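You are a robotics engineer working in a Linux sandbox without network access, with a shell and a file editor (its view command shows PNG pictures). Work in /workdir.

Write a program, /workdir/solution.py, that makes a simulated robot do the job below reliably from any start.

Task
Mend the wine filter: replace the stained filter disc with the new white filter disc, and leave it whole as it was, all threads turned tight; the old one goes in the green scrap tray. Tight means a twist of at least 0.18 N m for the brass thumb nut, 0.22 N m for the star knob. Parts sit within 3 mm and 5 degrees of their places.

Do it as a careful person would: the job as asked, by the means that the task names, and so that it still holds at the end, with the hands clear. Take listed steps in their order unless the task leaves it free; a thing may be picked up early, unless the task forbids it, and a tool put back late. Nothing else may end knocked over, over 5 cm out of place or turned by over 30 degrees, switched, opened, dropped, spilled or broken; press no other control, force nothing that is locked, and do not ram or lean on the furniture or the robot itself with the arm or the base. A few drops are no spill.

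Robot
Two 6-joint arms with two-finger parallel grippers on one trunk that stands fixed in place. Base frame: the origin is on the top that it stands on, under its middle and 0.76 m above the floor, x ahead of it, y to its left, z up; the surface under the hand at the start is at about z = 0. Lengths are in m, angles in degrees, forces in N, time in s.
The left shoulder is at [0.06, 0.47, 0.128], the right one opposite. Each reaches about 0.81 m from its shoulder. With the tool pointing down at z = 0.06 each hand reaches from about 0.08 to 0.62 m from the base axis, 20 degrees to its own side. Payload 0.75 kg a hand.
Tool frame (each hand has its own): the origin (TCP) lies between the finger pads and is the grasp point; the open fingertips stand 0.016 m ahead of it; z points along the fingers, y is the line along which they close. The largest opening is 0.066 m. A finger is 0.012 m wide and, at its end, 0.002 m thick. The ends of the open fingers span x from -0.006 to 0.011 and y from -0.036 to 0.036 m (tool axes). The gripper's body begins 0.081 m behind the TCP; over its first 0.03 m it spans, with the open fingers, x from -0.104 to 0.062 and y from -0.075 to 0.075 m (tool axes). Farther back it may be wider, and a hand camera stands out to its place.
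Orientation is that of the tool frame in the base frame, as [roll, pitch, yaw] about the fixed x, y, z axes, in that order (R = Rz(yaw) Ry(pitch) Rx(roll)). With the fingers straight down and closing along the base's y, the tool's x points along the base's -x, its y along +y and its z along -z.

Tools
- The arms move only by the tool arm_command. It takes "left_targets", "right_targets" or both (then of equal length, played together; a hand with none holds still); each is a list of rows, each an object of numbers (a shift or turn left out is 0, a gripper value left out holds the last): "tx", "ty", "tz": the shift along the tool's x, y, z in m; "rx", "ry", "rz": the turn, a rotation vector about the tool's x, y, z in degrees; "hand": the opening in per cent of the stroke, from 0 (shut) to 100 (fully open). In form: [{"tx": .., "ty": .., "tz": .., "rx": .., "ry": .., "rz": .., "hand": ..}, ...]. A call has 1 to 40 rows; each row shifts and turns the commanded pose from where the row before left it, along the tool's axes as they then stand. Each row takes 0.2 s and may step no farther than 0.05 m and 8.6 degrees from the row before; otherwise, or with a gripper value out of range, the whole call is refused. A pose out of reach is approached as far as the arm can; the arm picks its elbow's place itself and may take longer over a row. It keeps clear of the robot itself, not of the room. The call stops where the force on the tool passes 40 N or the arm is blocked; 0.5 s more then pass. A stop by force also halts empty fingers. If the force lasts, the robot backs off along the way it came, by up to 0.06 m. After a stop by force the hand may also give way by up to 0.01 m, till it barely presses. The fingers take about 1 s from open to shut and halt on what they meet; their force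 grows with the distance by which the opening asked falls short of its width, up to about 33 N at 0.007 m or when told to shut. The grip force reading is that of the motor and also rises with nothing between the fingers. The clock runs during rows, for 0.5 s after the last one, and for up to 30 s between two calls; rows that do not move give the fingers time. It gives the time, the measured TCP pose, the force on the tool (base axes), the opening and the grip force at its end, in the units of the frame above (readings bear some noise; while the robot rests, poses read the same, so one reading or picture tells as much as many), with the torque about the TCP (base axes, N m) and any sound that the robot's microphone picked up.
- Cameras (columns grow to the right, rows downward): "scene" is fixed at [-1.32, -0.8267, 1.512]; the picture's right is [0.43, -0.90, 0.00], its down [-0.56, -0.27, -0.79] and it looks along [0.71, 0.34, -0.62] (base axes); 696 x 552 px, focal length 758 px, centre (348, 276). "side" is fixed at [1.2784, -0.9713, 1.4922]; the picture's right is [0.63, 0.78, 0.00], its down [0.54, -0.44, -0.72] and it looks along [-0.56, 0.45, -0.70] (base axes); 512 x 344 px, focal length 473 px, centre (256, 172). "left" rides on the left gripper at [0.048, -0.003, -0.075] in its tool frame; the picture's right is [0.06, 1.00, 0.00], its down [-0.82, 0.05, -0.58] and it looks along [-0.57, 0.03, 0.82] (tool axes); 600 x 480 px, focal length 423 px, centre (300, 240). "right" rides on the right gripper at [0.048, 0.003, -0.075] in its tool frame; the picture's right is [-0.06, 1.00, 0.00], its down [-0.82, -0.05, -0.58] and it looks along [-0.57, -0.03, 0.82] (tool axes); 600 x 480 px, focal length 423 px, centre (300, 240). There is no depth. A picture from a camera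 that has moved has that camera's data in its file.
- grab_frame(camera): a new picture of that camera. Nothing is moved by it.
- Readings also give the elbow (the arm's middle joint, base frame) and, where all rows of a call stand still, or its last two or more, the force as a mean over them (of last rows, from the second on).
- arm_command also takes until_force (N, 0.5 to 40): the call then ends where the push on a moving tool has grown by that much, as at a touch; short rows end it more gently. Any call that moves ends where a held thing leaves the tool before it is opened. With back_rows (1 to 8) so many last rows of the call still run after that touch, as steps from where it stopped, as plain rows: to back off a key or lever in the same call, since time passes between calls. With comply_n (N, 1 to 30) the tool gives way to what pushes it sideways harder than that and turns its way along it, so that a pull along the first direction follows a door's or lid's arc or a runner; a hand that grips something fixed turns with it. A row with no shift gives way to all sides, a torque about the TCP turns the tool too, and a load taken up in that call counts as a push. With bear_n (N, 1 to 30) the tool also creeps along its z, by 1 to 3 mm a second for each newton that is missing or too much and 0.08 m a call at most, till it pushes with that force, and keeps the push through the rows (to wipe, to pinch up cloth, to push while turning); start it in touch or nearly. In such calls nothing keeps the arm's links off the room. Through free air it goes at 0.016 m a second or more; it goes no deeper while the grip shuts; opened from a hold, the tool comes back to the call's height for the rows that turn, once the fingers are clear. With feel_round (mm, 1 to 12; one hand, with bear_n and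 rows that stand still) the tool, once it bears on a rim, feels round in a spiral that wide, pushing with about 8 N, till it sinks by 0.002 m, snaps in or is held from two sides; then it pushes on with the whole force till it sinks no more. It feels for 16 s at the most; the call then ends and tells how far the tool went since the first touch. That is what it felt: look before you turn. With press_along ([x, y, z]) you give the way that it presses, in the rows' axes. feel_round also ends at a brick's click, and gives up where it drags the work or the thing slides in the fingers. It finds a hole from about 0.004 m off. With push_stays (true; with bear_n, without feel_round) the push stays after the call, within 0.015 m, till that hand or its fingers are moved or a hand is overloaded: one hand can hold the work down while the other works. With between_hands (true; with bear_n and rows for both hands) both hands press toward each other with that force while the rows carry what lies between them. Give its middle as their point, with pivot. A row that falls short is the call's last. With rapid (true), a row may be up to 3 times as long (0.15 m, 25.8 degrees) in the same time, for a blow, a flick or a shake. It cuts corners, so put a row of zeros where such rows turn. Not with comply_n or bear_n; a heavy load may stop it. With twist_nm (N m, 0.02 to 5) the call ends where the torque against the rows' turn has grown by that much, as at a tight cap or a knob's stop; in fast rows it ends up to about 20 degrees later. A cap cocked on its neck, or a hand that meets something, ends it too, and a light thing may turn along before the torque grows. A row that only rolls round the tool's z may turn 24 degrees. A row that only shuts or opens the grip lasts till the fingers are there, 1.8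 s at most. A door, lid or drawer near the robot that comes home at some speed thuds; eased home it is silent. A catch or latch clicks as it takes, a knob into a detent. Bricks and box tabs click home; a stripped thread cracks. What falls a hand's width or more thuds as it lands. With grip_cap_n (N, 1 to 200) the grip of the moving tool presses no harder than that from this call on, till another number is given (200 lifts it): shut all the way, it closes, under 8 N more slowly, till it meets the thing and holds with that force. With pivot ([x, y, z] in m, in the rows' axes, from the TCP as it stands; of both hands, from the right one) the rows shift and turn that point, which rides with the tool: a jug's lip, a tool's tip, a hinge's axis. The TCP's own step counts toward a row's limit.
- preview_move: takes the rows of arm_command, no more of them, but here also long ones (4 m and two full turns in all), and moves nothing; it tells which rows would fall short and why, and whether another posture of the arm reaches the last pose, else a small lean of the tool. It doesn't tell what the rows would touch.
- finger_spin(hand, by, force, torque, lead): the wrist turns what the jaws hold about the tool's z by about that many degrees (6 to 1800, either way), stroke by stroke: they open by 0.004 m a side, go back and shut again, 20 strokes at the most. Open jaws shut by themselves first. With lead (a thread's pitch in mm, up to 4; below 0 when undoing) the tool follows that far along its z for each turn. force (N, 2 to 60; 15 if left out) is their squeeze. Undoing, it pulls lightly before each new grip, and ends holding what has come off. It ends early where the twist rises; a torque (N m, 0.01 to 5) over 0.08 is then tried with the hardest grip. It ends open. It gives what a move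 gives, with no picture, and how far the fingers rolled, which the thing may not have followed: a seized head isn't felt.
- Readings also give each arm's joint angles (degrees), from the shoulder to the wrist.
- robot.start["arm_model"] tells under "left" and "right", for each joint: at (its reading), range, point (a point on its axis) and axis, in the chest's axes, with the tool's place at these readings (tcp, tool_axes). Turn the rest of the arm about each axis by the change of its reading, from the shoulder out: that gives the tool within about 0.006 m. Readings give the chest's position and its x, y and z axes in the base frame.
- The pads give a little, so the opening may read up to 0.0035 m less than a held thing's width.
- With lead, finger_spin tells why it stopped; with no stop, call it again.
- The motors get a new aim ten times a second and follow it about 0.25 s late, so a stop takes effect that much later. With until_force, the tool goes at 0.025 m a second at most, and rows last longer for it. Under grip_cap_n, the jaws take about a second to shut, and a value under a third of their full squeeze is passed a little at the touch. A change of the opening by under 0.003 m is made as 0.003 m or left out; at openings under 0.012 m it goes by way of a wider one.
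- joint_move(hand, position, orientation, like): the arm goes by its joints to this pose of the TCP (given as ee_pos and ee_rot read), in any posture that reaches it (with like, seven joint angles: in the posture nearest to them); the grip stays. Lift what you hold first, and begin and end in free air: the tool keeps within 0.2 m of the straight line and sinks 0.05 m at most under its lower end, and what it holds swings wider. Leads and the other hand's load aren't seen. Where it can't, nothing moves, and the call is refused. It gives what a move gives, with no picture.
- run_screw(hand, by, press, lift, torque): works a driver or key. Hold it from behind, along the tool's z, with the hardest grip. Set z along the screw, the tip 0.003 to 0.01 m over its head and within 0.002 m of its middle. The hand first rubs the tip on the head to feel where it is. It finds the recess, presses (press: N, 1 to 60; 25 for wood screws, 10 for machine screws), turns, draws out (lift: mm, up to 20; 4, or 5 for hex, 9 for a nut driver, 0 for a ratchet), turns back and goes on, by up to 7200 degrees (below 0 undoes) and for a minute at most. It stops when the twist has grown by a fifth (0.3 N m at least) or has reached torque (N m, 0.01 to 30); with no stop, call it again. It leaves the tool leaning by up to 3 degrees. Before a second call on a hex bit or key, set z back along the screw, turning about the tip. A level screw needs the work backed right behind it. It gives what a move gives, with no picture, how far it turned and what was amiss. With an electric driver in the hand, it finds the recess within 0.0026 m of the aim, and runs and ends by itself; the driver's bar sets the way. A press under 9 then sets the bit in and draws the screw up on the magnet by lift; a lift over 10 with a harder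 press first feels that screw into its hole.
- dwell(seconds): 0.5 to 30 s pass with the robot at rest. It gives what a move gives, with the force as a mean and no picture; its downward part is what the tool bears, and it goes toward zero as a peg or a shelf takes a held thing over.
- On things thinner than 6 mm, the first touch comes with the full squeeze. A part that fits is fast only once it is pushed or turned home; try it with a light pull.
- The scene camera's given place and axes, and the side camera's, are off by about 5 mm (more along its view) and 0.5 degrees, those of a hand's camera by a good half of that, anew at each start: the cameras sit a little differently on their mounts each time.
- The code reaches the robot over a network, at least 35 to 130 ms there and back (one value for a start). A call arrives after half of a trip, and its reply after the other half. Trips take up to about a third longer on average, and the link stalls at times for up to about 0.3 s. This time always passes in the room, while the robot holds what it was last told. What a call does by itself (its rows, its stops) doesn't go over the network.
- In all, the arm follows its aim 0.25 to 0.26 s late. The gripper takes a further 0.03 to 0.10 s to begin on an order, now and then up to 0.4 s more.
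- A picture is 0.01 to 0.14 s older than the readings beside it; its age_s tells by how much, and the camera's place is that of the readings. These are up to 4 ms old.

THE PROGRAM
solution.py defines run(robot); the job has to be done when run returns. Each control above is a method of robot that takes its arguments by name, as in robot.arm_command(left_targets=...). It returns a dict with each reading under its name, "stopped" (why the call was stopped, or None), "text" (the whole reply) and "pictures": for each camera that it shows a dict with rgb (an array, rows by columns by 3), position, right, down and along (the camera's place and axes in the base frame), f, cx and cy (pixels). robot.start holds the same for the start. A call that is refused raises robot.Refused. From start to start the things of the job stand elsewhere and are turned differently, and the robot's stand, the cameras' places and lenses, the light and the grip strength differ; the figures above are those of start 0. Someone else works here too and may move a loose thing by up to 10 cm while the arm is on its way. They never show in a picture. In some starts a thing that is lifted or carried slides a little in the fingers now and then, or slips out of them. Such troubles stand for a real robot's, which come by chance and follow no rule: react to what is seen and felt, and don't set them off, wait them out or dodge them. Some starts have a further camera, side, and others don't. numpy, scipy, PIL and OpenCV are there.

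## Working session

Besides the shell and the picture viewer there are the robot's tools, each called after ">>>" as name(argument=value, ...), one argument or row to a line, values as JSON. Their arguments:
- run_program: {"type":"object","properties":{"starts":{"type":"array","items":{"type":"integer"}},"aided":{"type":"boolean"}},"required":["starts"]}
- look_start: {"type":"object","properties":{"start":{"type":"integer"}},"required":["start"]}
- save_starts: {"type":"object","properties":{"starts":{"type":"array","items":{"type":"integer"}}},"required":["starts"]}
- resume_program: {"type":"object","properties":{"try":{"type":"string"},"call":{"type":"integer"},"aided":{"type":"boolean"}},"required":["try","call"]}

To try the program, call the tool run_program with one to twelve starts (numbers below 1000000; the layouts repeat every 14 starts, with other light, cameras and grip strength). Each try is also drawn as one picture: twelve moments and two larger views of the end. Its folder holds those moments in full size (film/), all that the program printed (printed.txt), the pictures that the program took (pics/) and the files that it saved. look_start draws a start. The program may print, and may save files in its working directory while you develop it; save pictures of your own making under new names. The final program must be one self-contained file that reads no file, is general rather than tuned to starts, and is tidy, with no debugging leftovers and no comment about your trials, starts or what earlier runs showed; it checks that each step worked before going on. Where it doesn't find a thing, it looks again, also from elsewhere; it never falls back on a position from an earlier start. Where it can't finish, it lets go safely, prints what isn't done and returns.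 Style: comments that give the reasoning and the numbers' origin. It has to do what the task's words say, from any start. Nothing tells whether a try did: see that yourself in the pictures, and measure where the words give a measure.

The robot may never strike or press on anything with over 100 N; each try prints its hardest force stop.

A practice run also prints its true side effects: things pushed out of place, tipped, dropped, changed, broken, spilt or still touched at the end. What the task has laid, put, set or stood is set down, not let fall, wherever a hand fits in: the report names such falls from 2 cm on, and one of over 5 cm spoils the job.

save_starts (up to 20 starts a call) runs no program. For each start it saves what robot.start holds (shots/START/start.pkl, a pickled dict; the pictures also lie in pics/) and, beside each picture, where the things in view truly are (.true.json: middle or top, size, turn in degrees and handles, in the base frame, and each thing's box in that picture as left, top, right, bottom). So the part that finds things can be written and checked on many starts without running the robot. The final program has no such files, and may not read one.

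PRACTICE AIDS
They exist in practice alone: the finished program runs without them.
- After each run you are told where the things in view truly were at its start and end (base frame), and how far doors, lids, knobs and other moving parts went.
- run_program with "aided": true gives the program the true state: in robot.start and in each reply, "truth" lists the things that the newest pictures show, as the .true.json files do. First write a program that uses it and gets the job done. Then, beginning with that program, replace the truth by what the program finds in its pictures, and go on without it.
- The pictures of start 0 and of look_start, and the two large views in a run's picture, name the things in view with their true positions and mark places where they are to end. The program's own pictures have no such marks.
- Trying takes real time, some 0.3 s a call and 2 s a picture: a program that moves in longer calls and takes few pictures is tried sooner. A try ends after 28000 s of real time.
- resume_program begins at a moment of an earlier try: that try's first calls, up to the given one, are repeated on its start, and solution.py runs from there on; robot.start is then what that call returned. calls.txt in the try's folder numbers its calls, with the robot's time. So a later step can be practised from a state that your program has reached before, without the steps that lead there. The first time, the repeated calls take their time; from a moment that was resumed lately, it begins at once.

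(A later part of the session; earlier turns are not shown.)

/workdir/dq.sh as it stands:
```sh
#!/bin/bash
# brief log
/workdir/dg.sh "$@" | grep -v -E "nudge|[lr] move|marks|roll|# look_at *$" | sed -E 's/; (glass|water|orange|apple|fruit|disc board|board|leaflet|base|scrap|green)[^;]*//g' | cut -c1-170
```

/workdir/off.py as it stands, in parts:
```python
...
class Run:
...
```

```bash
cd /workdir && sed -n 1,380p src/c_job.py
```

```text
# ---------------------------------------------------------------- The work

TIPS = 0.016  # the fingertips, ahead of the TCP
OPEN = 0.066  # the fingers' largest opening
ROD_TOP = 0.134  # over the table
TRAVEL = 0.2  # a height of the TCP at which the fingertips pass 3 cm over the knob
HIGH = 0.32  # for looking round and resting: over carafe and leaflet, and 0.4 m of table in the picture
STROKE = 165 * RAD  # of the last joint either way, 10 degrees short of its stops
SPIN = 155 * RAD  # the same, less what the other joints' errors may add
LEAN = 45 * RAD  # any more, and the hand's body would touch the table before the fingers do


def hand_points(opening):
    """Points on the fingers (see finger_edges), the hand's body (from the robot's data), camera and wrist in the tool
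    frame, and the margin that each should keep: 1 mm at the tips, and more where the shape is less well known."""
    fingers = [(x + slope * back, side * (opening / 2 + 0.001 + flare * back), TIPS - back)
               for back in (0, 0.005, 0.01, 0.02, 0.035, 0.05, 0.07) for side in (-1, 1)
               for x, slope in ((-0.0014, -0.355), (0.0084, 0.2)) for flare in (0.1, 0.435)]
    body = [(x, y, z) for x in np.linspace(-0.104, 0.062, 8) for y in np.linspace(-0.075, 0.075, 7) for z in (-0.081, -0.14)
            if abs(x) < 0.035 or abs(y) < 0.03]
    points = np.array(fingers + body + [(0.062, 0, -0.065), (0, 0, -0.2), (0, 0, -0.25)])
    return points, 0.001 + 0.05 * (TIPS - points[:, 2]) + 2 * (TIPS - points[:, 2]) ** 3


class Hand:
    """An arm at work, with what it knows of the table in its own calibrated frame."""

    def __init__(self, robot, side, far):
        self.arm = Arm(robot, side)
        self.far = far  # so far beyond the filter stand tall things that the hand keeps away from
        self.foot = None  # where the filter's axis meets the table
        self.centred = False  # whether foot has been checked since the last mishap
        self.board = None  # the middle of the new disc's board
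        self.fixtures = []  # that board and the filter's nozzles, as cylinders
        self.stack = []  # the parts on the rod, from below
        self.places = {}  # where each part was last seen
        self.spots = {}  # where each part that comes off is to stand
        self.astray = {}  # parts that may not be upright, each with its likely axis
        self.lean = 0.0  # the hand's lean at which the held part is upright
        self.held = Fit(np.zeros(3), np.eye(3), 0.0)  # the held part's pose in the tool frame

    # What stands where

    def seat(self, part):
        return self.foot + UP * part.seat

    def on_rod(self, place):
        return apart(place, self.foot) < 0.012

    def off_mast(self, place):
        """How far place is from the robot's own mast and from all that lies behind it, as this arm sees it. The mast
        stands on the table at the origin and leans back."""
        return np.hypot(max(place[0], 0), max(-self.arm.inward * place[1], 0))

    def others(self, part):
        """The places of the parts other than this one."""
        places = {**self.places, **{other: self.seat(other) for other in self.stack}}
        return {other: top for other, top in places.items() if other is not part}

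    def things(self, part):
        """The table and what stands on it, but for part, as upright cylinders."""
        x, y, z = self.foot
        solids = [(x, y, 2, z - 1, z),
                  (x, y, 0.082, z, z + 0.034), (x, y, 0.006, z, z + ROD_TOP),  # the filter's base and rod
                  (x + self.far + 5, y, 5, z + 0.03, z + 0.27),  # a wall, in effect, before the tall things
                  (0, 0, 0.045, z, z + 0.08)]  # the mast's foot
        solids += [(back, 0, 0.035, z, 1) for back in (0, -0.05, -0.1, -0.15)]  # the mast, and the table that it overhangs
        for other, top in self.others(part).items():
            solids += [(*top[:2], radius, top[2] + low, top[2] + high) for _, _, radius, low, high in other.solids]
        return solids + self.fixtures

    def map_fixtures(self, views):
        """See how the board and the base are turned: a fallen part tends to come to rest against them. The board is
        0.15 square and 0.0135 thick, and of wood; the two brass nozzles, 0.016 up, reach out from 0.08 to 0.108."""
        z = self.foot[2]
        # In the yellow channel the white disc reads 0.09, the wood 0.2 to 0.3, and brass 0.55.
        corner = find_heading(views, self.board + UP * 0.0135, 0.09, 0.16, 4)
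        nozzle = find_heading(views, self.foot + UP * 0.016, 0.097, 0.42, 2)
        # Circles that touch two of the board's edges fill it to within 2 mm; the peg for the disc is in its middle.
        circles = [(self.board + (0.075 - radius) * 2 ** 0.5 * toward(corner + k * np.pi / 2), radius + 0.001, 0.0135)
                   for radius in (0.075, 0.045, 0.024, 0.01) for k in range(4)] + [(self.board, 0.006, 0.03)]
        circles += [(self.foot + side * out * toward(nozzle), 0.007, 0.023) for side in (-1, 1) for out in (0.086, 0.094, 0.102)]
        self.fixtures = [(*middle[:2], radius, z, z + height) for middle, radius, height in circles]

    def free_spots(self, part):
        """Places on the table where the part and the hand have room, the nearest to the filter first."""
        # The open fingers need 0.05; the base's nozzles reach out 0.11 and the board's corners 0.106. From 0.24 to 0.48
        # off the shoulder the arm isn't folded up and can still lift the dome over the rod; 0.19 keeps it off the mast.
        room = max(part.radius + 0.01, 0.05)
        taken = [(self.board, 0.106)] + [(spot, other.radius + 0.025) for other, spot in self.spots.items() if other is not part]
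        for radius in np.arange(0.115 + room, 0.4, 0.01):
            ring = [self.foot + radius * toward(angle) for angle in np.arange(0, 360, 5) * RAD]
            ring = [(min(apart(spot, place) - size for place, size in taken), tuple(spot)) for spot in ring
                    if 0.24 < apart(spot, self.arm.shoulder) < 0.48 and self.off_mast(spot) > 0.19 and spot[0] > 0]
            yield from (np.array(spot) for gap, spot in sorted(ring, reverse=True) if gap > room)

    def reserve(self, part):
        self.spots[part] = next(self.free_spots(part), None)
        if self.spots[part] is None:
            raise Failed("there is no room for the %s" % part.name)

    # Looking

    def travel(self, tcp, axes, height=TRAVEL):
        """To tcp, by way of a height that clears the filter, and round the mast."""
        arm = self.arm
        if apart(tcp, arm.tcp) < 0.03:
            return arm.move(tcp, axes)
        if arm.tcp[2] < height - 0.01:
            arm.move(at_height(arm.tcp, height), arm.axes)
        if min(map(self.off_mast, np.linspace(arm.tcp, tcp, 12))) < min(0.1, self.off_mast(arm.tcp), self.off_mast(tcp)):
            corner = np.array([0.15, -arm.inward * 0.15, arm.tcp[2]])
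            arm.move(corner, arm.down(corner, self.present_spin()))
        arm.move([at_height(tcp, height), tcp] if tcp[2] < height - 0.01 else tcp, axes)

    def rest(self):
        """Up and back before the hand's own shoulder, out of the other's way."""
        place = at_height(self.arm.shoulder + 0.22 * toward(self.arm.inward * 10 * RAD), HIGH)
        self.travel(place, self.arm.down(place), HIGH)

    def lookouts(self, guess=None):
        """Views from high up, each with the middle of what it shows: of guess from three sides, as the fingers hide
        much of each picture, then from a fan of poses, the best for guess first."""
        arm = self.arm
        for spin in () if guess is None else (0, 80, -80):
            view = self.look_at(guess, spin, 0.11, HIGH)
            if view:
                yield view, guess
        # The pictures overlap by about half. The camera, tilted on the hand, sees the table 0.12 beyond the TCP.
        fan = [at_height(arm.shoulder + radius * toward(arm.inward * bearing * RAD), HIGH)
               for radius, bearing in chain(product((0.25, 0.42), (55, 80, 30, 5)), product([0.15], (35, 95)))]
        fan = [(place, place + 0.12 * toward(arm.bearing(place))) for place in fan if self.off_mast(place) > 0.14]
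        for place, middle in fan if guess is None else sorted(fan, key=lambda pair: apart(pair[1], guess)):
            self.travel(place, arm.down(place), HIGH)
            yield arm.look(), middle

    def look_round(self, part, z, guess=None, give=0.003, lean=0.002):
        """Likely places of the upright part with its top at the height z, from one lookout after the other."""
        for view, middle in self.lookouts(guess):
            fit = find(view, part, at_height(middle, z), 0.25, give, lean)
            if fit:
                yield fit.top

    def look_at(self, point, spin, back, z):
        """A view of point from the height z and so far back, turned by spin degrees; None if there is no room there."""
        arm = self.arm
        heading = arm.bearing(point) - arm.inward * spin * RAD
        place = at_height(point - back * toward(heading), z)
        if apart(place, arm.shoulder) < 0.14:
            return None
        place = arm.in_reach(place, arm.down(place))
        # The hand's body stands out by 0.104, and the open fingers by about 0.05.
        if self.off_mast(place) < 0.15 or z < HIGH and self.foot is not None and place[0] + 0.05 > self.foot[0] + self.far:
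            return None
        spin = arm.spin(place, turn(UP * (heading - arm.bearing(place))) @ arm.down(place))
        self.travel(place, arm.down(place, np.clip(spin, -SPIN, SPIN)))
        return arm.look()

    def seek_tray(self):
        """The middle of the tray's floor. What shows only in part is looked at squarely, from up to three sides."""
        for view, _ in self.lookouts(self.spots.get(OLD)):
            middle, whole = find_tray(view, self.foot[2])
            for spin in (0, 70, -70):
                view = middle is not None and not whole and self.look_at(middle, spin, 0.12, HIGH)
                if view:
                    middle, whole = find_tray(view, self.foot[2])
            if whole:
                return middle
        raise Failed("the tray can't be found")

    def calibrate(self, part, top, poses):
        """Calibrate the arm on the disc near top; gives its top, or None if the views don't agree, and those views.
        The poses (as for look_at) differ in spin, distance and height, so that each joint's offset shows in its own way."""
        arm = self.arm
        views, sightings = [], []
        for pose in poses:
            view = self.look_at(top, *pose)
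            fit = view and find(view, part, top, 0.06, 0.015, 0.2)
            if fit:
                views.append(view)
                sightings.append((arm.q, (fit.top - view.place) @ view.axes, fit.axes[:, 2] @ view.axes))
                top, worst = arm.calibrate(sightings)
                say("cal", mm(top), mm(worst), (arm.errors[:6] / RAD).round(1))  #D
        for view, (q, _, _) in zip(views, sightings):
            view.place, view.axes = arm.camera(q)
        return top if len(sightings) >= 4 and worst < 0.005 else None, views

    def plain_axes(self, part, top, spin):
        """Tool axes for the grip from above. The fingers lean outward only by as much as the arm needs to reach."""
        # The stained disc, the farthest from its arm, has to rise over the rod at this lean: see over_rod.
        highest = at_height(top, self.foot[2] + 0.182) if part is OLD and self.on_rod(top) else top + UP * 0.03
        for self.lean in np.arange(0, -41, -4) * RAD:
            if apart(self.arm.in_reach(highest, self.arm.down(top, 0.0, self.lean)), highest) == 0:
                break
        return self.arm.down(top, 0.0 if self.lean else spin, self.lean)

    def hover(self, part, top, spin=0.0):
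        """The top of the upright part that is expected at top, from close by; None if it isn't there at that height."""
        self.travel(top + UP * 0.06, self.plain_axes(part, top, spin))
        fit = find(self.arm.look(), part, top, 0.035)
        return fit.top if fit and abs(fit.top[2] - top[2]) < 0.006 else None

    def possible(self, part, fit, sunk):
        """Whether the part can lie so, where a hand can get at it: no deeper in the table than sunk, no higher than on
        the rod or the dome, not where the lower disc is, and not among the tall things."""
        lowest = (fit.top + part.hull @ fit.axes.T)[:, 2].min() - self.foot[2]
        return (-sunk < lowest < (ROD_TOP + 0.015 if apart(fit.top, self.foot) < 0.13 else 0.1)
                and np.linalg.norm(fit.at(part.waist) - self.seat(LOWER) - UP * LOWER.waist) > 0.014
                and fit.top[0] < self.foot[0] + self.far + 0.04)

    def inspect(self, part, point):
        """The pose of a part that lies anyhow at point, from three sides; None if it isn't that part."""
        z = max(point[2] + 0.11, TRAVEL)
        views = (self.look_at(point, spin, 0.04 + 0.7 * (z - point[2]), z) for spin in (0, 70, -70, 130, -130, 35, -35))
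        views = list(islice(filter(None, views), 3))
        if len(views) < 2:
            return None
        fits = [agree(views, part, fit) for view in views for fit in find_lying(view, part, point, 0.045, 2)[:3]]
        fits += [agree(views, part, fit.turned_over(part)) for fit in best_first(fits)[:2]]
        # The dome's faint edges are the easiest to mistake, so more of them have to fit.
        fits = [fit for fit in fits if fit.share > (0.65 if part is DOME else 0.55) and self.possible(part, fit, 0.005)]
        say("  inspect", part.name, [(mm(f.at(-part.height / 2)).tolist(), round(f.tilt / RAD), f.share.round(2).item()) for f in best_first(fits)[:3]])  #D
        things = self.things(part)

        def merit(fit):
            # A part rests on something. The nut looks the same from both ends: it counts as lying the way it was last
            # known to.
            rests = abs(gaps(fit.top + part.hull @ fit.axes.T, things).min()) < 0.004
            return fit.share + 0.08 * rests + 0.2 * (part is NUT and fit.axes[:, 2] @ self.astray.get(part, UP) > 0)

        return max(fits, key=merit, default=None)

    def seek(self, part):
        """The pose of a part that isn't where or as it was left. It is looked for at the height of the table and of the
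        filter, and the two likeliest things in each view are inspected."""
        say("SEEK", part.name)  #D
        guess = self.places[part]
        # A part that was last over the filter may have dropped back onto the rod, where it is hard to tell from afar.
        fit = apart(guess, self.foot) < 0.08 and self.inspect(part, self.seat(part) + UP * (part.waist + part.thread))
        if fit:
            return fit
        for view, middle in self.lookouts(guess):
            fits = [fit for z in (0.02, 0.11) for fit in find_lying(view, part, at_height(middle, self.foot[2] + z), 0.25, 6)]
            fits = [fit for fit in best_first(fits) if fit.share > 0.55 and self.possible(part, fit, 0.02)]
            passed = []
            for fit in fits:
                point = fit.at(part.waist)
                if len(passed) < 2 and all(view.off_ray(other, point) > 0.015 for other in passed):
                    say("  candidate", mm(point), round(fit.tilt / RAD), "%.2f" % fit.share)  #D
                    passed.append(point)
                    fit = self.inspect(part, point)
                    if fit:
                        return fit
        raise Lost("the %s can't be found" % part.name)

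    # Taking and setting down

    def grip_place(self, part, top):
        """The TCP's place for the deepest grip. On a thread the fingertips stay 4.5 mm over what lies below, as a stroke
        takes them down by a pitch."""
        depth = part.depth
        if part.pitch and self.on_rod(top):
            depth = min(depth, top[2] - self.seat(part)[2] + part.height - 0.0045)
        return top + UP * (TIPS - depth)

    def close_in(self, part, fit, tcp, axes):
        """Down round the part to tcp, and shut; whether the part is held. On the filter, only a centred grip will do."""
        arm = self.arm
        if not arm.slide(tcp, axes):
            # Off the filter heights are less sure, and fingertips that land a little early are on what lies below.
            if arm.tcp[2] > tcp[2] + (0.003 if part in self.stack else 0.006):
                return False
            if part not in self.stack:
                tcp = at_height(tcp, max(tcp[2], arm.tcp[2]))
        if not arm.settle(tcp, axes) and part in self.stack:
            return False
        say("  ready", mm((arm.tcp - tcp) @ axes))  #D
        self.held = Fit((fit.top - arm.tcp) @ arm.axes, axes.T @ fit.axes, fit.share)
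        return arm.shut_on(part, part.span(self.held.axes[:, 2]))

    def seize(self, part, top, axes):
        """From just above the upright part: a last look, down round it and shut."""
        fit = find(self.arm.look(), part, top, 0.012)
        if not fit:
            return False
        self.places[part] = fit.top
        if part in self.stack:
            self.foot[:2] = fit.top[:2]
        return self.close_in(part, fit, self.grip_place(part, fit.top), axes)

    def pick(self, part, top, spin):
        """Grip the upright part from above."""
        say("PICK", part.name)  #D
        axes = self.plain_axes(part, top, spin)
        self.travel(top + UP * 0.035, axes)
        if not (self.arm.slide(self.grip_place(part, top) + UP * 0.014, axes, step=0.007) and self.seize(part, top, axes)):
            raise Failed("the %s wasn't gripped" % part.name)

    def in_hand(self, part):
        """Measure anew where the held, upright part's top lies in the tool frame: it may have slid."""
        arm = self.arm
        fit = find(arm.look(), part, self.held_top(), 0.008, 0.004, 0.1, least=0.4)
        if fit:
            say("held", part.name, mm((fit.top - arm.tcp) @ arm.axes), "slid", mm((fit.top - arm.tcp) @ arm.axes - self.held.top), ((fit.axes[:, 2] @ arm.axes)[:2] / RAD).round(1), "share %.2f" % fit.share, arm.opening)  #D
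            self.held = self.held._replace(top=(fit.top - arm.tcp) @ arm.axes)

    def held_top(self):
        return self.arm.tcp + self.arm.axes @ self.held.top

    def hang(self, part, axes):
        """How far the held part hangs below the TCP."""
        return -((self.held.top + part.hull @ self.held.axes.T) @ axes.T)[:, 2].min()

    def present_spin(self):
        return np.clip(self.arm.spin(*self.arm.pose()), -SPIN, SPIN)

    def over_rod(self, part, axes):
        """The TCP's height at which the held part clears the rod, even after sliding down the whole length of its grip."""
        return self.foot[2] + ROD_TOP + self.hang(part, axes) + 0.016

    def lift(self, part):
        """Up off the rod, the peg or the table. On the rod the hand is steered until the bore is off it."""
        arm = self.arm
        start, axes = arm.tcp, arm.axes
        free = min(self.over_rod(part, axes) - 0.02, self.foot[2] + 0.16)
        if not self.on_rod(self.held_top()):
            arm.slide(start + UP * 0.012, axes, step=0.007, play=0.001)
        elif start[2] < free and not arm.slide(at_height(start, free), axes, 0.012, give=0.025, play=0.001):
            raise Failed("the %s sticks on the rod" % part.name)
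        if part in self.stack:
            self.stack.remove(part)

    def put_down(self, part, spot, spin):
        """Carry the held part to spot, lower it till it stands, and let go."""
        say("PUT", part.name, mm(spot))  #D
        arm = self.arm
        axes = arm.down(spot, spin, self.lean)
        height = self.over_rod(part, axes)
        arm.move([at_height(arm.tcp, height), at_height(spot, height), spot + UP * (self.hang(part, axes) + 0.04)], axes)
        axis = axes @ self.held.axes[:, 2]
        if angle_between(axis, UP) < 8 * RAD:
            self.in_hand(part)
        tcp = at_height(spot - axes @ self.held.top, spot[2] + self.hang(part, axes))
        arm.move(tcp + UP * 0.014, axes)
        arm.slide(tcp - UP * 0.01, axes, 0.005, give=0.007)
        say("down at", mm(arm.tcp - tcp))  #D
        self.places[part] = at_height(self.held_top(), spot[2] + part.height)
        arm.let_go()
        arm.move(at_height(arm.tcp, self.places[part][2] + 0.06), axes)
        self.astray[part] = axis
        if angle_between(axis, UP) < 30 * RAD:  # it tips back onto its foot; locate() sees whether it did
            del self.astray[part]

    # A part that has fallen or been moved

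    def room(self, tcp, axes, things, opening=OPEN):
        """By how much the hand at this pose keeps its margins to the things."""
        points, margins = hand_points(opening)
        return (gaps(tcp + points @ axes.T, things) - margins).min()

    def choose_grip(self, part, fit, passed):
        """TCP, spin, lean and opening for a grip across the part's axis, as nearly from its top as the arm and the room
        allow. The fingers close along a level line, so that the hand can come straight down. Where the part lies against
        something, they open by no more than 7 mm a side, or take it by its ends."""
        arm, (table, *things), axis = self.arm, self.things(part), fit.axes[:, 2]
        # Spins go in steps of 15 degrees from the one that closes square to the axis. The shutting fingers turn a part
        # that is one such step off, or two when they meet its flat ends.
        across = (np.arctan2(axis[1], axis[0]) - arm.bearing(fit.at(part.grasp))) % (15 * RAD)
        grips = []
        for spin, lean in product(across + np.arange(-180, 166, 15) * RAD, np.linspace(-LEAN, LEAN, 9)):
            axes = arm.down(fit.at(part.grasp), spin, lean)
            held = axis @ axes
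            span, askew = part.span(held), np.arccos(np.clip(-held[2], -1, 1))
            point, skew, most = ((fit.at(part.grasp), abs(held[1]), 0.27) if span == part.width else
                                 (fit.at(-part.height / 2), np.hypot(held[0], held[2]), 0.51))
            if skew > most or askew > 150 * RAD or span + 0.014 > OPEN:
                continue
            # In radians: turning to be done later counts most, and 1 more if it needs a second grip; a like grip that
```

```bash
cd /workdir && sed -n 381,743p src/c_job.py
```

```text
            # has failed counts 1.5, a shallow one up to 0.7, a close shave 0.3, and each millimetre of missing room 0.4.
            # With room to spare, the wide opening wins: it forgives more.
            cost = (askew + 0.8 * abs(lean) + 2 * skew + 0.05 * abs(spin) + (askew > LEAN + 15 * RAD)
                    + 1.5 * sum(abs(spin - other) < 40 * RAD for other in passed))
            for past in (0.013, 0.009, 0.006, 0.003):  # how far the fingertips reach past the point
                tcp = point - axes @ [0.003, 0, TIPS - past]
                if self.room((tcp - fit.top) @ fit.axes, fit.axes.T @ axes, part.solids, span + 0.014) < -0.0015:
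                    continue
                for opening in (OPEN, span + 0.014):
                    beside = self.room(tcp, axes, things, opening)
                    lack = -min(beside, self.room(tcp, axes, [table], opening), 0)
                    if lack < 0.03:  # the margins and the things' rough shapes can't account for more
                        grips.append((cost + 0.002 / past + 0.05 * (opening < OPEN) - 40 * min(beside, 0.008) + 400 * lack,
                                      tuple(tcp), spin, lean, opening))
        for cost, tcp, spin, lean, opening in sorted(grips):
            if arm.reaches(np.array(tcp), spin, lean):
                say("  grip plan", mm(np.array(tcp)), round(spin / RAD), round(lean / RAD), "open", mm(opening), "held", (axis @ arm.down(np.array(tcp), spin, lean)).round(2), "room", mm(self.room(np.array(tcp), arm.down(np.array(tcp), spin, lean), things, opening)), "cost %.2f" % cost)  #D
                return np.array(tcp), spin, lean, opening
        raise Lost("the %s lies where the hand can't take it" % part.name)

    def choose_spot(self, part, leans):
        """A spot and a spin at which the hand can lean by each of these angles: the first with room, else the roomiest."""
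        arm, things, now = self.arm, self.things(part), self.present_spin()
        best = None
        for spot in chain([self.spots[part]], [] if part is OLD else self.free_spots(part)):
            for spin in sorted(np.arange(-150, 151, 30) * RAD, key=lambda spin: abs(spin - now)):
                tcp = spot + UP * max(self.hang(part, arm.down(spot, spin, leans[0])), 0.025)
                room = min(self.room(tcp, arm.down(spot, spin, lean), things) for lean in leans)
                if (best is None or room > best[0] + 0.002) and all(arm.reaches(tcp, spin, lean) for lean in leans):
                    if room > 0:
                        return spot, spin
                    best = room, spot, spin
        if best is None:
            raise Failed("there is no room to stand the %s up" % part.name)
        return best[1:]

    def stand_up(self, part, fit, passed):
        """Take the part as it lies and set it down on its spot: upright if the hand's lean allows, else on its side,
        from where the next grip can stand it up. passed holds the spins of grips that have come to nothing."""
        say("STAND UP", part.name, mm(fit.top), round(fit.tilt / RAD))  #D
        arm = self.arm
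        tcp, spin, lean, opening = self.choose_grip(part, fit, passed)
        passed.append(spin)
        axes, above = arm.down(tcp, spin, lean), at_height(tcp, max(tcp[2] + 0.07, TRAVEL))
        self.travel(above, arm.down(tcp, spin))
        arm.move(above, axes)
        arm.move(tcp + UP * 0.045, axes)
        # A last look from the grip's own posture takes out what is left of the arm's errors.
        view = arm.look()
        seen = (fit.tilt < 4 * RAD and find(view, part, fit.top, 0.012)
                or refine([view], part.rims, fit.top, fit.axes, 0.002, 0.03, (14, 10, 6, 3, 2)))
        say("  last look", mm(seen.top - fit.top), "%.2f" % seen.share)  #D
        if seen.share > 0.45 and np.linalg.norm(seen.top - fit.top) < 0.01:
            fit, tcp = seen, tcp + seen.at(part.grasp) - fit.at(part.grasp)
        arm.send([], hand=100 * opening / OPEN)
        if not (arm.slide(tcp + UP * 0.012, axes, step=0.008) and self.close_in(part, fit, tcp, axes)):
            raise Failed("the %s wasn't gripped" % part.name)
        passed.clear()
        self.lift(part)
        # A part that is set down up to 25 degrees askew rights itself. One held by its ends is set down as it lay.
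        askew = np.arctan2(self.held.axes[0, 2], -self.held.axes[2, 2]) if arm.span == part.width else lean
        aim = 0.0 if abs(askew) < LEAN + 25 * RAD else np.sign(askew) * np.pi / 2
        self.lean = np.clip(askew - aim, -LEAN, LEAN)
        spot, new_spin = self.choose_spot(part, [self.lean, -np.sign(aim) * LEAN] if aim else [self.lean])
        self.spots[part] = spot
        height = max(TRAVEL, *(self.over_rod(part, arm.down(tcp, spin, tilt)) for tilt in (lean, 0, self.lean)))
        arm.move(at_height(arm.tcp, height), axes)
        if abs(lean) + abs(self.lean) > 20 * RAD:  # spin with the fingers down, clear of the stretched wrist
            arm.move(at_height(arm.tcp, height), arm.down(tcp, spin))
            arm.move(at_height(spot, height), arm.down(spot, new_spin))
            arm.move(at_height(spot, height), arm.down(spot, new_spin, self.lean))
        self.put_down(part, spot, new_spin)
        self.straighten()

    def straighten(self):
        """Straight up, and the fingers straight down again."""
        arm = self.arm
        above = at_height(arm.tcp, max(arm.tcp[2], TRAVEL))
        arm.move(above, arm.axes)
        arm.move(above, arm.down(above, self.present_spin()))

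    # Threads

    def regrip(self, part, top, q6):
        """Open, wind the wrist back to q6 and grip again, centred anew: the base may have shifted. Gives the top."""
        arm = self.arm
        for _ in range(3):
            arm.let_go()
            arm.roll(q6 - arm.q[5])
            axes = arm.down(top, arm.spin(*arm.pose()))
            arm.nudge(self.grip_place(part, top) + UP * 0.011, axes)
            if self.seize(part, top, axes):
                return self.places[part]
        raise Failed("the %s can't be gripped again" % part.name)

    def comes_up(self):
        """A light pull, too weak to lift the filter: whether the held part is off its thread."""
        arm = self.arm
        return arm.slide(arm.tcp + UP * 0.008, arm.down(arm.tcp, arm.spin(*arm.pose())), give=0.0075, play=0.001)

    def unscrew(self, part):
        """Stroke by stroke, each nearly a turn, till the part comes up; six strokes are to spare."""
        arm, top = self.arm, self.places[part]
        for stroke in range(int(part.thread / part.pitch) + 6):
            risen, start = top[2] - self.seat(part)[2], arm.q[5]
            if stroke or risen < part.thread - 0.002:  # one that has dropped back onto the rod may be free as it is
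                arm.press(0.004)
                # Well off its seat it runs free; should it jam, fingers that go on turning would drag the filter along.
                arm.roll(STROKE - start, 18, **({"twist_nm": 0.3} if risen > 0.003 else {}))
            if self.comes_up():
                say("OFF after", stroke + 1)  #D
                return
            top = self.regrip(part, top + UP * part.pitch * (arm.q[5] - start) / (2 * np.pi), -STROKE)
        raise Failed("the %s doesn't come off" % part.name)

    def thread_on(self, part):
        """Bring the held part over the rod and down it, to its seat or the beginning of its thread."""
        say("FIT", part.name)  #D
        arm = self.arm
        axes = arm.down(self.foot, self.present_spin(), self.lean)
        height = self.over_rod(part, axes)
        # The wide dome can go down round the rod unsteered, till its neck is 5 cm over the rod's end.
        entry = min(height, self.foot[2] + 0.195)
        arm.move([at_height(arm.tcp, height), at_height(self.foot, height), at_height(self.foot, entry)], axes)
        self.in_hand(part)
        rest = self.seat(part) + UP * part.thread
        tcp = rest - axes @ self.held.top
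        # Short, steered steps onto the rod's end, longer ones along it, and at last a push beyond the seat.
        arm.slide(at_height(tcp, arm.tcp[2] - 0.016), axes)
        if arm.tcp[2] < tcp[2] + 0.02 or arm.slide(tcp + UP * 0.014, axes, 0.008, give=0.009, play=0.001):
            arm.slide(tcp - UP * 0.008, axes, 0.005, give=0.008, play=0.001)
        self.in_hand(part)
        say("fitted", part.name, mm(self.held_top() - rest))  #D
        if self.held_top()[2] > rest[2] + 0.0045:
            raise Failed("the %s doesn't go on" % part.name)
        # The nut's thread takes only one way up; the other way, it slides on down the rod.
        if part is NUT and self.held_top()[2] < rest[2] - 0.005:
            self.held = self.held.turned_over(part)
            raise Failed("the %s is upside down" % part.name)
        self.places[part] = rest
        self.stack.append(part)

    def tighten(self, part, friction):
        """One stroke in short steps; whether the twist beyond the wrist's friction has reached 1.6 times what is asked,
        or 1.25 times in three steps running: the margin covers the friction's scatter of about 0.05 N m.
        Fingers that skid round the part push the hand off the axis. At 4 mm that ends the stroke, before they drag the
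        filter along, and one step with the lesser twist will do."""
        arm = self.arm
        start, firm, twist = arm.tcp, [], 0.0
        while arm.q[5] > -STROKE + 5 * RAD:
            arm.roll(-(4 if twist > 0.05 else 15) * RAD, still=3)
            twist = arm.twist - friction
            firm.append(twist > 1.25 * part.tight)
            if twist > 1.6 * part.tight or sum(firm[-3:]) == 3:
                return True
            if apart(arm.tcp, start) > 0.004:
                return any(firm)
        return False

    def screw_on(self, part):
        """Run the held part down its thread and tighten it. The strokes that run free show the wrist's own friction."""
        arm, top = self.arm, self.places[part]
        friction = []
        for stroke in range(int(part.thread / part.pitch) + 6):
            arm.press(0.006)
            to_go, start = top[2] - self.seat(part)[2], arm.q[5]
            if to_go < part.pitch + 0.0012:  # within a stroke of the seat, as far as the camera can tell
                if self.tighten(part, np.median(friction or [0.15])):  # 0.15: this wrist's usual friction
                    say("TIGHT", arm.twist, friction)  #D
                    return
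            elif arm.roll(-STROKE - start, 15, still=3, twist_nm=0.25):
                friction.append(arm.twist)
            elif to_go > part.pitch + 0.004:
                self.unscrew(part)
                raise Failed("the %s's thread is crossed" % part.name)
            if stroke == 0 and self.comes_up():
                raise Failed("the %s's thread doesn't take" % part.name)
            top = self.regrip(part, top + UP * part.pitch * (arm.q[5] - start) / (2 * np.pi), STROKE)
        raise Failed("the %s doesn't get tight" % part.name)

    # The steps of the job

    def locate(self, part, spin, passed):
        """The top of the part, upright on the rod or on its spot. One that is elsewhere is first brought to its spot."""
        for _ in range(5):
            top = None if part in self.astray else self.hover(part, self.places[part], spin)
            if top is not None:
                self.places[part] = top
                return top
            fit = self.seek(part)
            self.places[part] = fit.top
            # Level and at its height, it is on the rod: it has dropped onto it, or the whole filter has been moved.
            level = fit.tilt < 5 * RAD and -0.004 < fit.top[2] - self.seat(part)[2] < part.thread + 0.004
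            on_rod = level and (part in self.stack or apart(fit.top, self.foot) < 0.005)
            self.stack = [other for other in self.stack if other is not part] + [part] * bool(on_rod)
            if on_rod:
                self.foot[:2] = fit.top[:2]
                self.astray.pop(part, None)
                continue
            self.astray[part] = fit.axes[:, 2]
            if part not in self.spots:
                self.reserve(part)
            self.stand_up(part, fit, passed)
        raise Failed("the %s doesn't stay upright" % part.name)

    def centre(self):
        """Find the filter's axis by the uppermost part on it, and see that this sits at its height."""
        part = self.stack[-1]
        for guess in chain([self.seat(part)], self.look_round(part, self.seat(part)[2], self.foot)):
            top = self.hover(part, guess)
            say("SEATED", part.name, top is not None and mm(top - self.seat(part)))  #D
            if top is not None and -0.005 < top[2] - self.seat(part)[2] < 0.003:
                if part.pitch or apart(top, self.foot) > 0.0015:  # a disc or the dome sits off the axis by its play
                    self.foot[:2] = top[:2]
                self.places[part], self.centred = top, True
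                return
        raise Failed("the %s isn't seen in its place" % part.name)

    def take_off(self, part, passed):
        """From wherever it is, bring the part to its spot, and see that it stands there."""
        spin = -SPIN if part.pitch else 0.0
        self.places.setdefault(part, self.seat(part))
        top = self.locate(part, spin, passed)
        if part in self.stack or apart(top, self.spots[part]) > 0.03:
            self.pick(part, top, spin)
            if part.pitch and part in self.stack:
                self.unscrew(part)
            self.lift(part)
            self.put_down(part, self.spots[part], self.present_spin())
            self.locate(part, self.present_spin(), passed)

    def put_on(self, part, passed):
        """From wherever it is, bring the part to its seat, tighten it, and see that it sits there."""
        spin = SPIN if part.pitch else 0.0
        top = self.locate(part, spin, passed)
        if part not in self.stack and not self.centred:
            self.centre()
            top = self.locate(part, spin, passed)
        self.pick(part, top, spin)
        if part not in self.stack or not part.pitch:
            self.lift(part)
            self.thread_on(part)
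        if part.pitch:
            self.screw_on(part)
        self.arm.let_go()
        self.arm.move(at_height(self.arm.tcp, self.seat(part)[2] + 0.06), self.arm.axes)
        self.centre()
        self.spots.pop(part, None)

    def withdraw(self):
        """Leave a step that went wrong: what is held is set down on its spot, or left on its thread; the hand goes up."""
        arm, part = self.arm, self.arm.load
        if part and not (part.pitch and part in self.stack and not self.comes_up()):
            if part not in self.spots:
                self.reserve(part)
            self.lift(part)
            self.put_down(part, self.spots[part], self.present_spin())
        arm.let_go()
        self.straighten()

    def persist(self, step, part):
        """Do a step; after a slip or a miss, look afresh and do it again."""
        passed, failed = [], False
        for _ in range(6):
            try:
                if failed:
                    self.withdraw()
                return step(part, passed)
            except Lost:
                raise
            except Failed as why:
                print("Trying again:", why)
                say("AGAIN", why)  #D
                failed, self.centred = True, False
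                if isinstance(why, Slipped):
                    self.astray[part], self.places[part] = UP, self.held_top()
        raise Failed("the %s couldn't be brought to its place" % part.name)


def survey(worker, helper):
    """Calibrate the left arm on the new disc, find the filter, and choose where its parts are to wait."""
    worker.arm.wake()
    helper.arm.wake()
    helper.rest()
    on_board = 0.042  # the board's 0.014 and the disc's own height
    for top in worker.look_round(NEW, on_board, give=0.015, lean=0.2):
        top, views = worker.calibrate(NEW, top, [(50, 0.08, 0.25), (-40, 0.09, 0.2), (10, 0.06, 0.13), (70, 0.1, 0.21),
                                                 (-120, 0.08, 0.21), (130, 0.15, 0.22), (135, 0.2, 0.21)])
        if top is not None:
            break
    else:
        raise Failed("the new disc can't be found")
    worker.places[NEW], worker.board = top, top - UP * on_board
    table = worker.board[2]
    # The search begins straight ahead of the mast, where both arms reach.
    for top in worker.look_round(KNOB, table + KNOB.seat, at_height(top * [1, 0, 0], table)):
        top = worker.hover(KNOB, top)
        if top is not None:
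            break
    else:
        raise Failed("the filter can't be found")
    worker.foot, worker.stack = at_height(top, table), [LOWER, OLD, NUT, DOME, KNOB]
    worker.map_fixtures(views)
    for part in (DOME, KNOB, NUT):
        worker.reserve(part)


def scrap(worker, helper):
    """Calibrate the right arm on the stained disc, find the tray, and lay the disc in it."""
    worker.rest()
    for top in helper.look_round(OLD, OLD.seat, worker.foot, give=0.015, lean=0.2):
        top, _ = helper.calibrate(OLD, top, [(-25, 0.15, 0.27), (40, 0.1, 0.22), (0, 0.12, 0.25), (-25, 0.07, 0.19),
                                             (-55, 0.11, 0.24), (-85, 0.08, 0.21)])
        if top is not None:
            break
    else:
        raise Failed("the stained disc can't be found")
    helper.foot, helper.stack = top - UP * OLD.seat, [LOWER, OLD]
    # The tray is loose too, so it is found again afterwards; 0.03 off its middle the disc would lie on its rim.
    for _ in range(3):
        helper.spots[OLD] = helper.seek_tray()
        if OLD not in helper.stack and apart(helper.places[OLD], helper.spots[OLD]) <= 0.03:
            break
        helper.persist(helper.take_off, OLD)
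    else:
        raise Failed("the stained disc isn't in the tray")
    helper.rest()
    worker.stack.remove(OLD)
    worker.centre()


def steps(worker, helper):
    """The steps of the job in their order, each with its name."""
    yield "find the new disc and the filter", partial(survey, worker, helper)
    for part in (KNOB, DOME, NUT):
        yield "take off the " + part.name, partial(worker.persist, worker.take_off, part)
    yield "lay the stained disc in the tray", partial(scrap, worker, helper)
    for part in (NEW, NUT, DOME, KNOB):
        yield ("tighten the " if part.pitch else "put on the ") + part.name, partial(worker.persist, worker.put_on, part)
    yield "take the hands away", worker.rest


def run(robot):
    robot = Proxy(robot)  #D
    # Glass and carafe stand from 0.29 beyond the filter on the left, the leaflet from 0.2 on the right.
    hands = Hand(robot, "left", far=0.29), Hand(robot, "right", far=0.2)
    to_do = dict(steps(*hands))
    try:
        for name, step in list(to_do.items()):
            step()
            del to_do[name]
        print("The filter is mended.")
    except (Failed, robot.Refused) as why:
        print("Stopped: %s. Not done: %s." % (why, "; ".join(to_do)))
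        say("FAILED", why)  #D
        for hand in hands:
            try:
                hand.withdraw()
                hand.rest()
            except (Failed, robot.Refused) as why:
                print("The %s hand isn't clear: %s." % (hand.arm.side, why))
    finally:  #D
        robot.finish()  #D
```

```bash
cd /workdir && for s in 108 109 111; do echo == $s; ./dq.sh 050_start$s | tail -45; done; cat ex_nut.py; cat off.py pv.py dg.sh
```

```text
== 108
330 452 inspect thumb nut 
333 458 candidate [172.2 208.4 17.5] 107 0.64
340 471 inspect thumb nut 
340 471 candidate [261. 171.6 124.8] 57 0.63
349 485 inspect thumb nut 
351 488 candidate [163.2 203. 0.8] 92 0.75
359 505 inspect thumb nut 
359 505 candidate [250.3 288.7 116.8] 112 0.67
368 520 inspect thumb nut 
372 527 # lookouts 
372 527 candidate [171.2 198.7 -3.7] 91 0.92
380 542 inspect thumb nut 
380 542 candidate [293.7 233.9 109.6] 114 0.62
389 557 inspect thumb nut 
393 564 # lookouts 
393 564 candidate [174.1 199.3 -1.4] 81 0.72
401 579 inspect thumb nut 
401 579 candidate [215.4 -144.3 106.] 36 0.63
410 591 inspect thumb nut 
414 597 # lookouts 
416 600 # lookouts 
416 600 candidate [172.7 194.2 -3.5] 90 0.96
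424 616 inspect thumb nut 
428 623 # lookouts 
428 623 candidate [337.1 219.1 17.4] 105 0.64
436 636 inspect thumb nut 
436 636 candidate [325.5 200.1 28.] 113 0.64
445 651 inspect thumb nut 
449 660 # lookouts 
449 660 candidate [347.7 -258.7 24.9] 43 0.60
457 672 inspect thumb nut 
457 672 candidate [243.6 -266.7 25.6] 138 0.60
466 682 inspect thumb nut 
470 689 # lookouts 
470 689 candidate [176.5 196. -2.9] 92 0.98
478 704 inspect thumb nut 
482 710 # lookouts 
482 710 candidate [529.1 432.3 17.7] 61 0.63
490 723 inspect thumb nut 
494 730 # lookouts 
494 730 candidate [317. 345.6 110.2] 78 0.57
502 743 inspect thumb nut 
506 749 # lookouts 
506 749 FAILED the thumb nut can't be found
511 757 # end 
== 109
515 662 inspect thumb nut 
519 668 # lookouts 
519 668 candidate [331.3 266.4 23.7] 69 0.62
527 681 inspect thumb nut 
527 681 candidate [173. 154.5 7.9] 60 0.57
536 697 inspect thumb nut 
540 703 # lookouts 
540 703 candidate [177.1 152.9 0.9] 93 0.88
548 717 inspect thumb nut 
548 717 candidate [310.9 -101.6 105.4] 135 0.61
557 731 inspect thumb nut 
561 737 # lookouts 
561 737 candidate [167.3 213.7 104.9] 125 0.81
569 750 inspect thumb nut 
569 750 candidate [330. 161.6 20.7] 117 0.62
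578 763 inspect thumb nut 
582 771 # lookouts 
582 771 candidate [153.6 203.6 98.6] 41 0.74
590 783 inspect thumb nut 
590 783 candidate [204. 278.7 27.] 74 0.57
599 802 inspect thumb nut 
603 808 # lookouts 
603 808 candidate [333.5 149.8 25.7] 98 0.69
611 821 inspect thumb nut 
611 821 candidate [376.6 -206.4 20.5] 116 0.66
620 835 inspect thumb nut 
624 842 # lookouts 
624 842 candidate [172.3 163.1 21.3] 49 0.64
632 855 inspect thumb nut 
636 862 # lookouts 
636 862 candidate [239.1 -296.6 18.8] 49 0.65
644 871 inspect thumb nut 
644 871 candidate [375.3 -197.8 26.5] 130 0.64
653 883 inspect thumb nut 
657 889 # lookouts 
657 889 candidate [526.6 373. 16.7] 112 0.62
664 898 inspect thumb nut 
668 904 # lookouts 
668 904 candidate [312.7 308.9 114.3] 102 0.61
676 917 inspect thumb nut 
676 917 candidate [484.3 368. 104.4] 86 0.57
685 930 inspect thumb nut 
689 935 # lookouts 
689 935 FAILED the thumb nut can't be found
694 943 # end 
== 111
500 666 inspect thumb nut 
500 666 candidate [185.8 197.9 114.8] 78 0.60
509 679 inspect thumb nut 
511 682 candidate [158.8 151.4 7.7] 58 0.67
520 698 inspect thumb nut 
524 704 # lookouts 
524 704 candidate [165.1 161.1 21.9] 80 0.56
532 717 inspect thumb nut 
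536 723 # lookouts 
536 723 candidate [161. 145. -3.1] 89 0.85
544 736 inspect thumb nut 
544 736 candidate [293.4 199.3 113.2] 112 0.64
553 749 inspect thumb nut 
557 756 # lookouts 
557 756 candidate [230.7 281.5 20.3] 75 0.59
566 774 inspect thumb nut 
570 781 # lookouts 
570 781 candidate [162.9 148.8 12.8] 35 0.67
578 795 inspect thumb nut 
578 795 candidate [201.7 273. 22.4] 79 0.63
587 814 inspect thumb nut 
591 821 # lookouts 
591 821 candidate [260.9 -310.1 28.8] 140 0.63
599 830 inspect thumb nut 
599 830 candidate [315.7 -188.2 112.8] 57 0.61
608 841 inspect thumb nut 
612 846 # lookouts 
612 846 candidate [336.5 151.5 24.1] 99 0.66
620 859 inspect thumb nut 
620 859 candidate [341.7 -198.5 109.1] 36 0.57
629 872 inspect thumb nut 
633 878 # lookouts 
633 878 candidate [309.4 287.3 112.] 105 0.62
641 890 inspect thumb nut 
641 890 candidate [296.2 299.4 114.5] 75 0.59
650 904 inspect thumb nut 
654 910 # lookouts 
654 910 candidate [546.2 361.4 30.8] 71 0.62
661 920 inspect thumb nut 
665 926 # lookouts 
665 926 candidate [317.5 303.7 109.2] 78 0.60
673 939 inspect thumb nut 
677 945 # lookouts 
677 945 FAILED the thumb nut can't be found
682 952 # end 
import sys; sys.path.insert(0,'/workdir')
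import dbgsol as S
from dbgsol import *
import hook, traceback
def tell(robot,tag):
    t=hook.truth_of(robot,'nut',('left','scene'))
    say(tag, t and (mm(t['centre']),t['tilt'],t['yaw']))
    return t
def run(robot):
    rng=np.random.default_rng(int(abs(robot.start['pictures']['scene']['position'][0])*1e6))
    robot=Proxy(robot)
    h,helper=Hand(robot,'left',far=0.29),Hand(robot,'right',far=0.2); arm=h.arm
    ok=0
    try:
        for name,step in list(steps(h,helper))[:4]: step()
        for n in range(7):
            h.astray.pop(NUT,None)
            h.persist(lambda part,passed:h.pick(part,h.locate(part,0.0,passed),0.0),NUT)
            try:
                h.lift(NUT)
                while True:
                    p=h.foot+np.r_[rng.uniform(-0.06,0.14),rng.uniform(0.0,0.17),0]
                    if 0.055<apart(p,h.foot)<0.17 and all(apart(p,t)>o.radius+0.02 for o,t in h.others(NUT).items() if o not in h.stack) and h.off_mast(p)>0.14: break
                spin,lean=rng.uniform(-60,60)*RAD,rng.uniform(10,45)*RAD
                arm.move(at_height(arm.tcp,0.2),arm.axes); arm.move(at_height(p,0.2),arm.down(p,spin,lean))
                z=0.2
                for z in np.arange(rng.uniform(0.06,0.16),0.2,0.01):
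                    if h.room(at_height(p,z),arm.down(p,spin,lean),h.things(NUT))>0.01: break
                arm.move(at_height(p,z),arm.down(p,spin,lean))
                arm.load=None; arm.send([],hand=100)
                say('CHAOS',n,mm(p-h.foot),round(z,3),round(lean/RAD))
            except Failed as e: say('CHAOS fail',e)
            h.astray[NUT],h.places[NUT]=UP,h.held_top()
            h.withdraw()
            t0=robot.t
            h.persist(h.take_off,NUT); ok+=1
            say('RECOVERED',n,round(robot.t-t0))
    except (Failed,robot.Refused) as why:
        print('Stopped',why); say('FAILED',why)
        try: h.withdraw(); h.rest()
        except Exception as e: print(e)
    finally:
        print('recovered',ok); robot.finish()
import glob,pickle,sys
from dbgsol import *
import hook
from PIL import Image
class Run:
    def __init__(s,run,start=None):
        s.dir=d=sorted(glob.glob('/workdir/runs/%03d_start%s'%(run,'*' if start is None else start)))[0]
        s.log,s.views=pickle.load(open(d+'/log.pkl','rb')),pickle.load(open(d+'/views.pkl','rb'))
        class R: start=s.log[0][2]
        s.arms={k:Arm(R,k) for k in ('left','right')}
    def rgb(s,n,side):
        files=sorted(glob.glob(s.dir+'/pics/*.png'),key=lambda f:int(f.split('/')[-1].split('_')[0])); grabs=[i for i,l in enumerate(s.log) if l[0]=='grab_frame']
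        import json; want=s.log[n][2]['pictures'][side]; f=[f for f in files if side in f and (lambda j:np.allclose(j['position'],want['position'],atol=1e-4) and np.allclose(j['right'],want['right'],atol=1e-4) and j.get('age_s')==want.get('age_s'))(json.load(open(f[:-3]+'json')))][0]
        return np.array(Image.open(f).convert('RGB'))
    def view(s,n):
        tag,side,i,q,err,op=[v for v in s.views if v[2]==n][0][:6]; a=s.arms[side]; a.q,a.errors,a.opening=q,err,op
        pic=dict(s.log[i][2]['pictures'][side]); pic['rgb']=s.rgb(i,side); v=a.view_of(pic); v.tool=a.pose(); v.truth=s.log[i][2].get('truth'); v.tag=tag; v.arm=a
        return v
def crop(v,c,half=110,scale=3,rings=(),axes=np.eye(3),gain=1.0,img=None):
    u=np.round(v.project(np.array(c))).astype(int); M=np.float32([[scale,0,-(u[0]-half)*scale],[0,scale,-(u[1]-half)*scale]])
    im=cv2.warpAffine(np.clip((v.raw if img is None else img)*float(gain),0,255).astype(np.uint8),M,(2*half*scale,)*2,flags=cv2.INTER_CUBIC)
    for r in rings:
        P=c+r.points@axes.T
        if r.half: P=P[r.half*((v.place-P)*(r.outward@axes.T)).sum(1)>0]
        for p in v.project(P): cv2.circle(im,tuple(np.round((p-u+half)*scale).astype(int)),1,(255,0,0) if r.coarse else (0,255,0),-1)
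    return im
def sheet(ims,c,name='a',width=1400):
    ims=list(ims)
    while len(ims)%c: ims.append(ims[0]*0)
    im=np.vstack([np.hstack(ims[i:i+c]) for i in range(0,len(ims),c)]); s=min(1,width/im.shape[1])
    Image.fromarray(cv2.resize(im,None,fx=s,fy=s,interpolation=cv2.INTER_AREA)).save('/workdir/v/%s.png'%name)
# pv.py COLS RUN:START:n1,n2,tagpart ...   -> v/a.png
from off import *
ims=[]
for a in sys.argv[2:]:
    run,start,keys=a.split(':'); R=Run(int(run),start or None)
    for v in R.views:
        if any((k==str(v[2]) if k.isdigit() else k in v[0]) for k in keys.split(',')):
            im=R.rgb(v[2],v[1]).copy(); cv2.putText(im,'%s %s %d'%(start,v[0],v[2]),(5,25),0,0.8,(255,0,0),2); ims.append(im)
sheet(ims,int(sys.argv[1]))
#!/bin/bash
# dg.sh RUN_startN [from-pattern] [to-pattern]
f=$(ls -d /workdir/runs/$1* | head -1)/dbg.txt; [ -d /workdir/runs/$1 ] && f=/workdir/runs/$1/dbg.txt
awk -v a="${2:-.}" -v b="${3:-ZZZZ}" '$0~a{p=1} p{print} p&&$0~b{exit}' $f | tr -s ' ' | sed 's/\[ /[/g; s/ \]/]/g; s/\[\]$//'
```

```bash
cd /workdir && ./dq.sh 050_start108 | grep -n -E "CHAOS|RECOV|SEEK|cal |PUT" | tail -20; ./dq.sh 050_start108 | grep -A12 "CHAOS" | tail -30; python3 - <<'E'
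from off import *
R=Run(50,108)
print([(v[0],v[2]) for v in R.views][-75:])
E
```

```text
4:12 15 cal [271.6 258.5 42.8] 0.0 [0.4 -0.3 -0.1 -0.9 -0.7 -0.]
7:15 19 cal [271.4 258.9 42.8] 0.0 [0.3 -0.2 -0.2 -0.8 -0.8 0.9]
9:18 23 cal [271.6 259.2 42.2] 0.1 [0.3 -0.1 0.1 -0.8 -1.1 1.2]
11:22 27 cal [271.8 259.3 42.2] 0.1 [0.3 0. -0. -0.8 -1. 1.]
13:25 33 cal [271.6 259.2 42.2] 0.2 [0.3 -0. 0. -0.8 -1.1 1.]
15:28 39 cal [271.8 259.3 42.2] 0.2 [0.3 -0. 0. -0.8 -1.1 0.9]
17:30 41 cal [271.9 259.4 42.3] 0.3 [0.3 -0.1 -0. -0.8 -1. 1.]
61:134 192 PUT star knob [389.9 126.9 0.3]
76:167 228 PUT dome [103. 165.3 0.3]
122:284 392 PUT thumb nut [427.4 224.7 0.3]
137:316 430 CHAOS 0 [-11.1 87.6 0.] 0.122 23
138:320 434 SEEK thumb nut
316 430 CHAOS 0 [-11.1 87.6 0.] 0.122 23
320 434 SEEK thumb nut
322 437 # look_at dome (99, 164, 48) t0 y-105.0; nut (169, 203, 15) t90 y-176.0
322 437 candidate [170.7 202.9 22.3] 79 0.67
330 452 inspect thumb nut 
333 458 candidate [172.2 208.4 17.5] 107 0.64
340 471 inspect thumb nut 
340 471 candidate [261. 171.6 124.8] 57 0.63
349 485 inspect thumb nut 
351 488 candidate [163.2 203. 0.8] 92 0.75
359 505 inspect thumb nut 
359 505 candidate [250.3 288.7 116.8] 112 0.67
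368 520 inspect thumb nut 
[('seize thumb nut', 188), ('seize thumb nut', 205), ('seize thumb nut', 216), ('seize thumb nut', 232), ('seize thumb nut', 245), ('seize thumb nut', 260), ('seize thumb nut', 273), ('in_hand thumb nut', 286), ('hover thumb nut', 296), ('hover thumb nut', 299), ('seize thumb nut', 304), ('look_at ', 322), ('look_at ', 325), ('look_at ', 328), ('look_at ', 330), ('look_at ', 333), ('look_at ', 335), ('look_at ', 338), ('look_at ', 340), ('look_at ', 343), ('look_at ', 346), ('look_at ', 349), ('look_at ', 351), ('look_at ', 354), ('look_at ', 357), ('look_at ', 359), ('look_at ', 362), ('look_at ', 365), ('look_at ', 368), ('lookouts ', 372), ('look_at ', 375), ('look_at ', 378), ('look_at ', 380), ('look_at ', 383), ('look_at ', 386), ('look_at ', 389), ('lookouts ', 393), ('look_at ', 396), ('look_at ', 399), ('look_at ', 401), ('look_at ', 404), ('look_at ', 407), ('look_at ', 410), ('lookouts ', 414), ('lookouts ', 416), ('look_at ', 419), ('look_at ', 422), ('look_at ', 424), ('lookouts ', 428), ('look_at ', 430), ('look_at ', 433), ('look_at ', 436), ('look_at ', 439), ('look_at ', 442), ('look_at ', 445), ('lookouts ', 449), ('look_at ', 451), ('look_at ', 454), ('look_at ', 457), ('look_at ', 460), ('look_at ', 463), ('look_at ', 466), ('lookouts ', 470), ('look_at ', 473), ('look_at ', 476), ('look_at ', 478), ('lookouts ', 482), ('look_at ', 484), ('look_at ', 487), ('look_at ', 490), ('lookouts ', 494), ('look_at ', 496), ('look_at ', 499), ('look_at ', 502), ('lookouts ', 506)]
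```

```bash
cd /workdir && python3 pv.py 3 50:108:322,325,328,330,372,375,378,380,470
```

```text
(no output)
```

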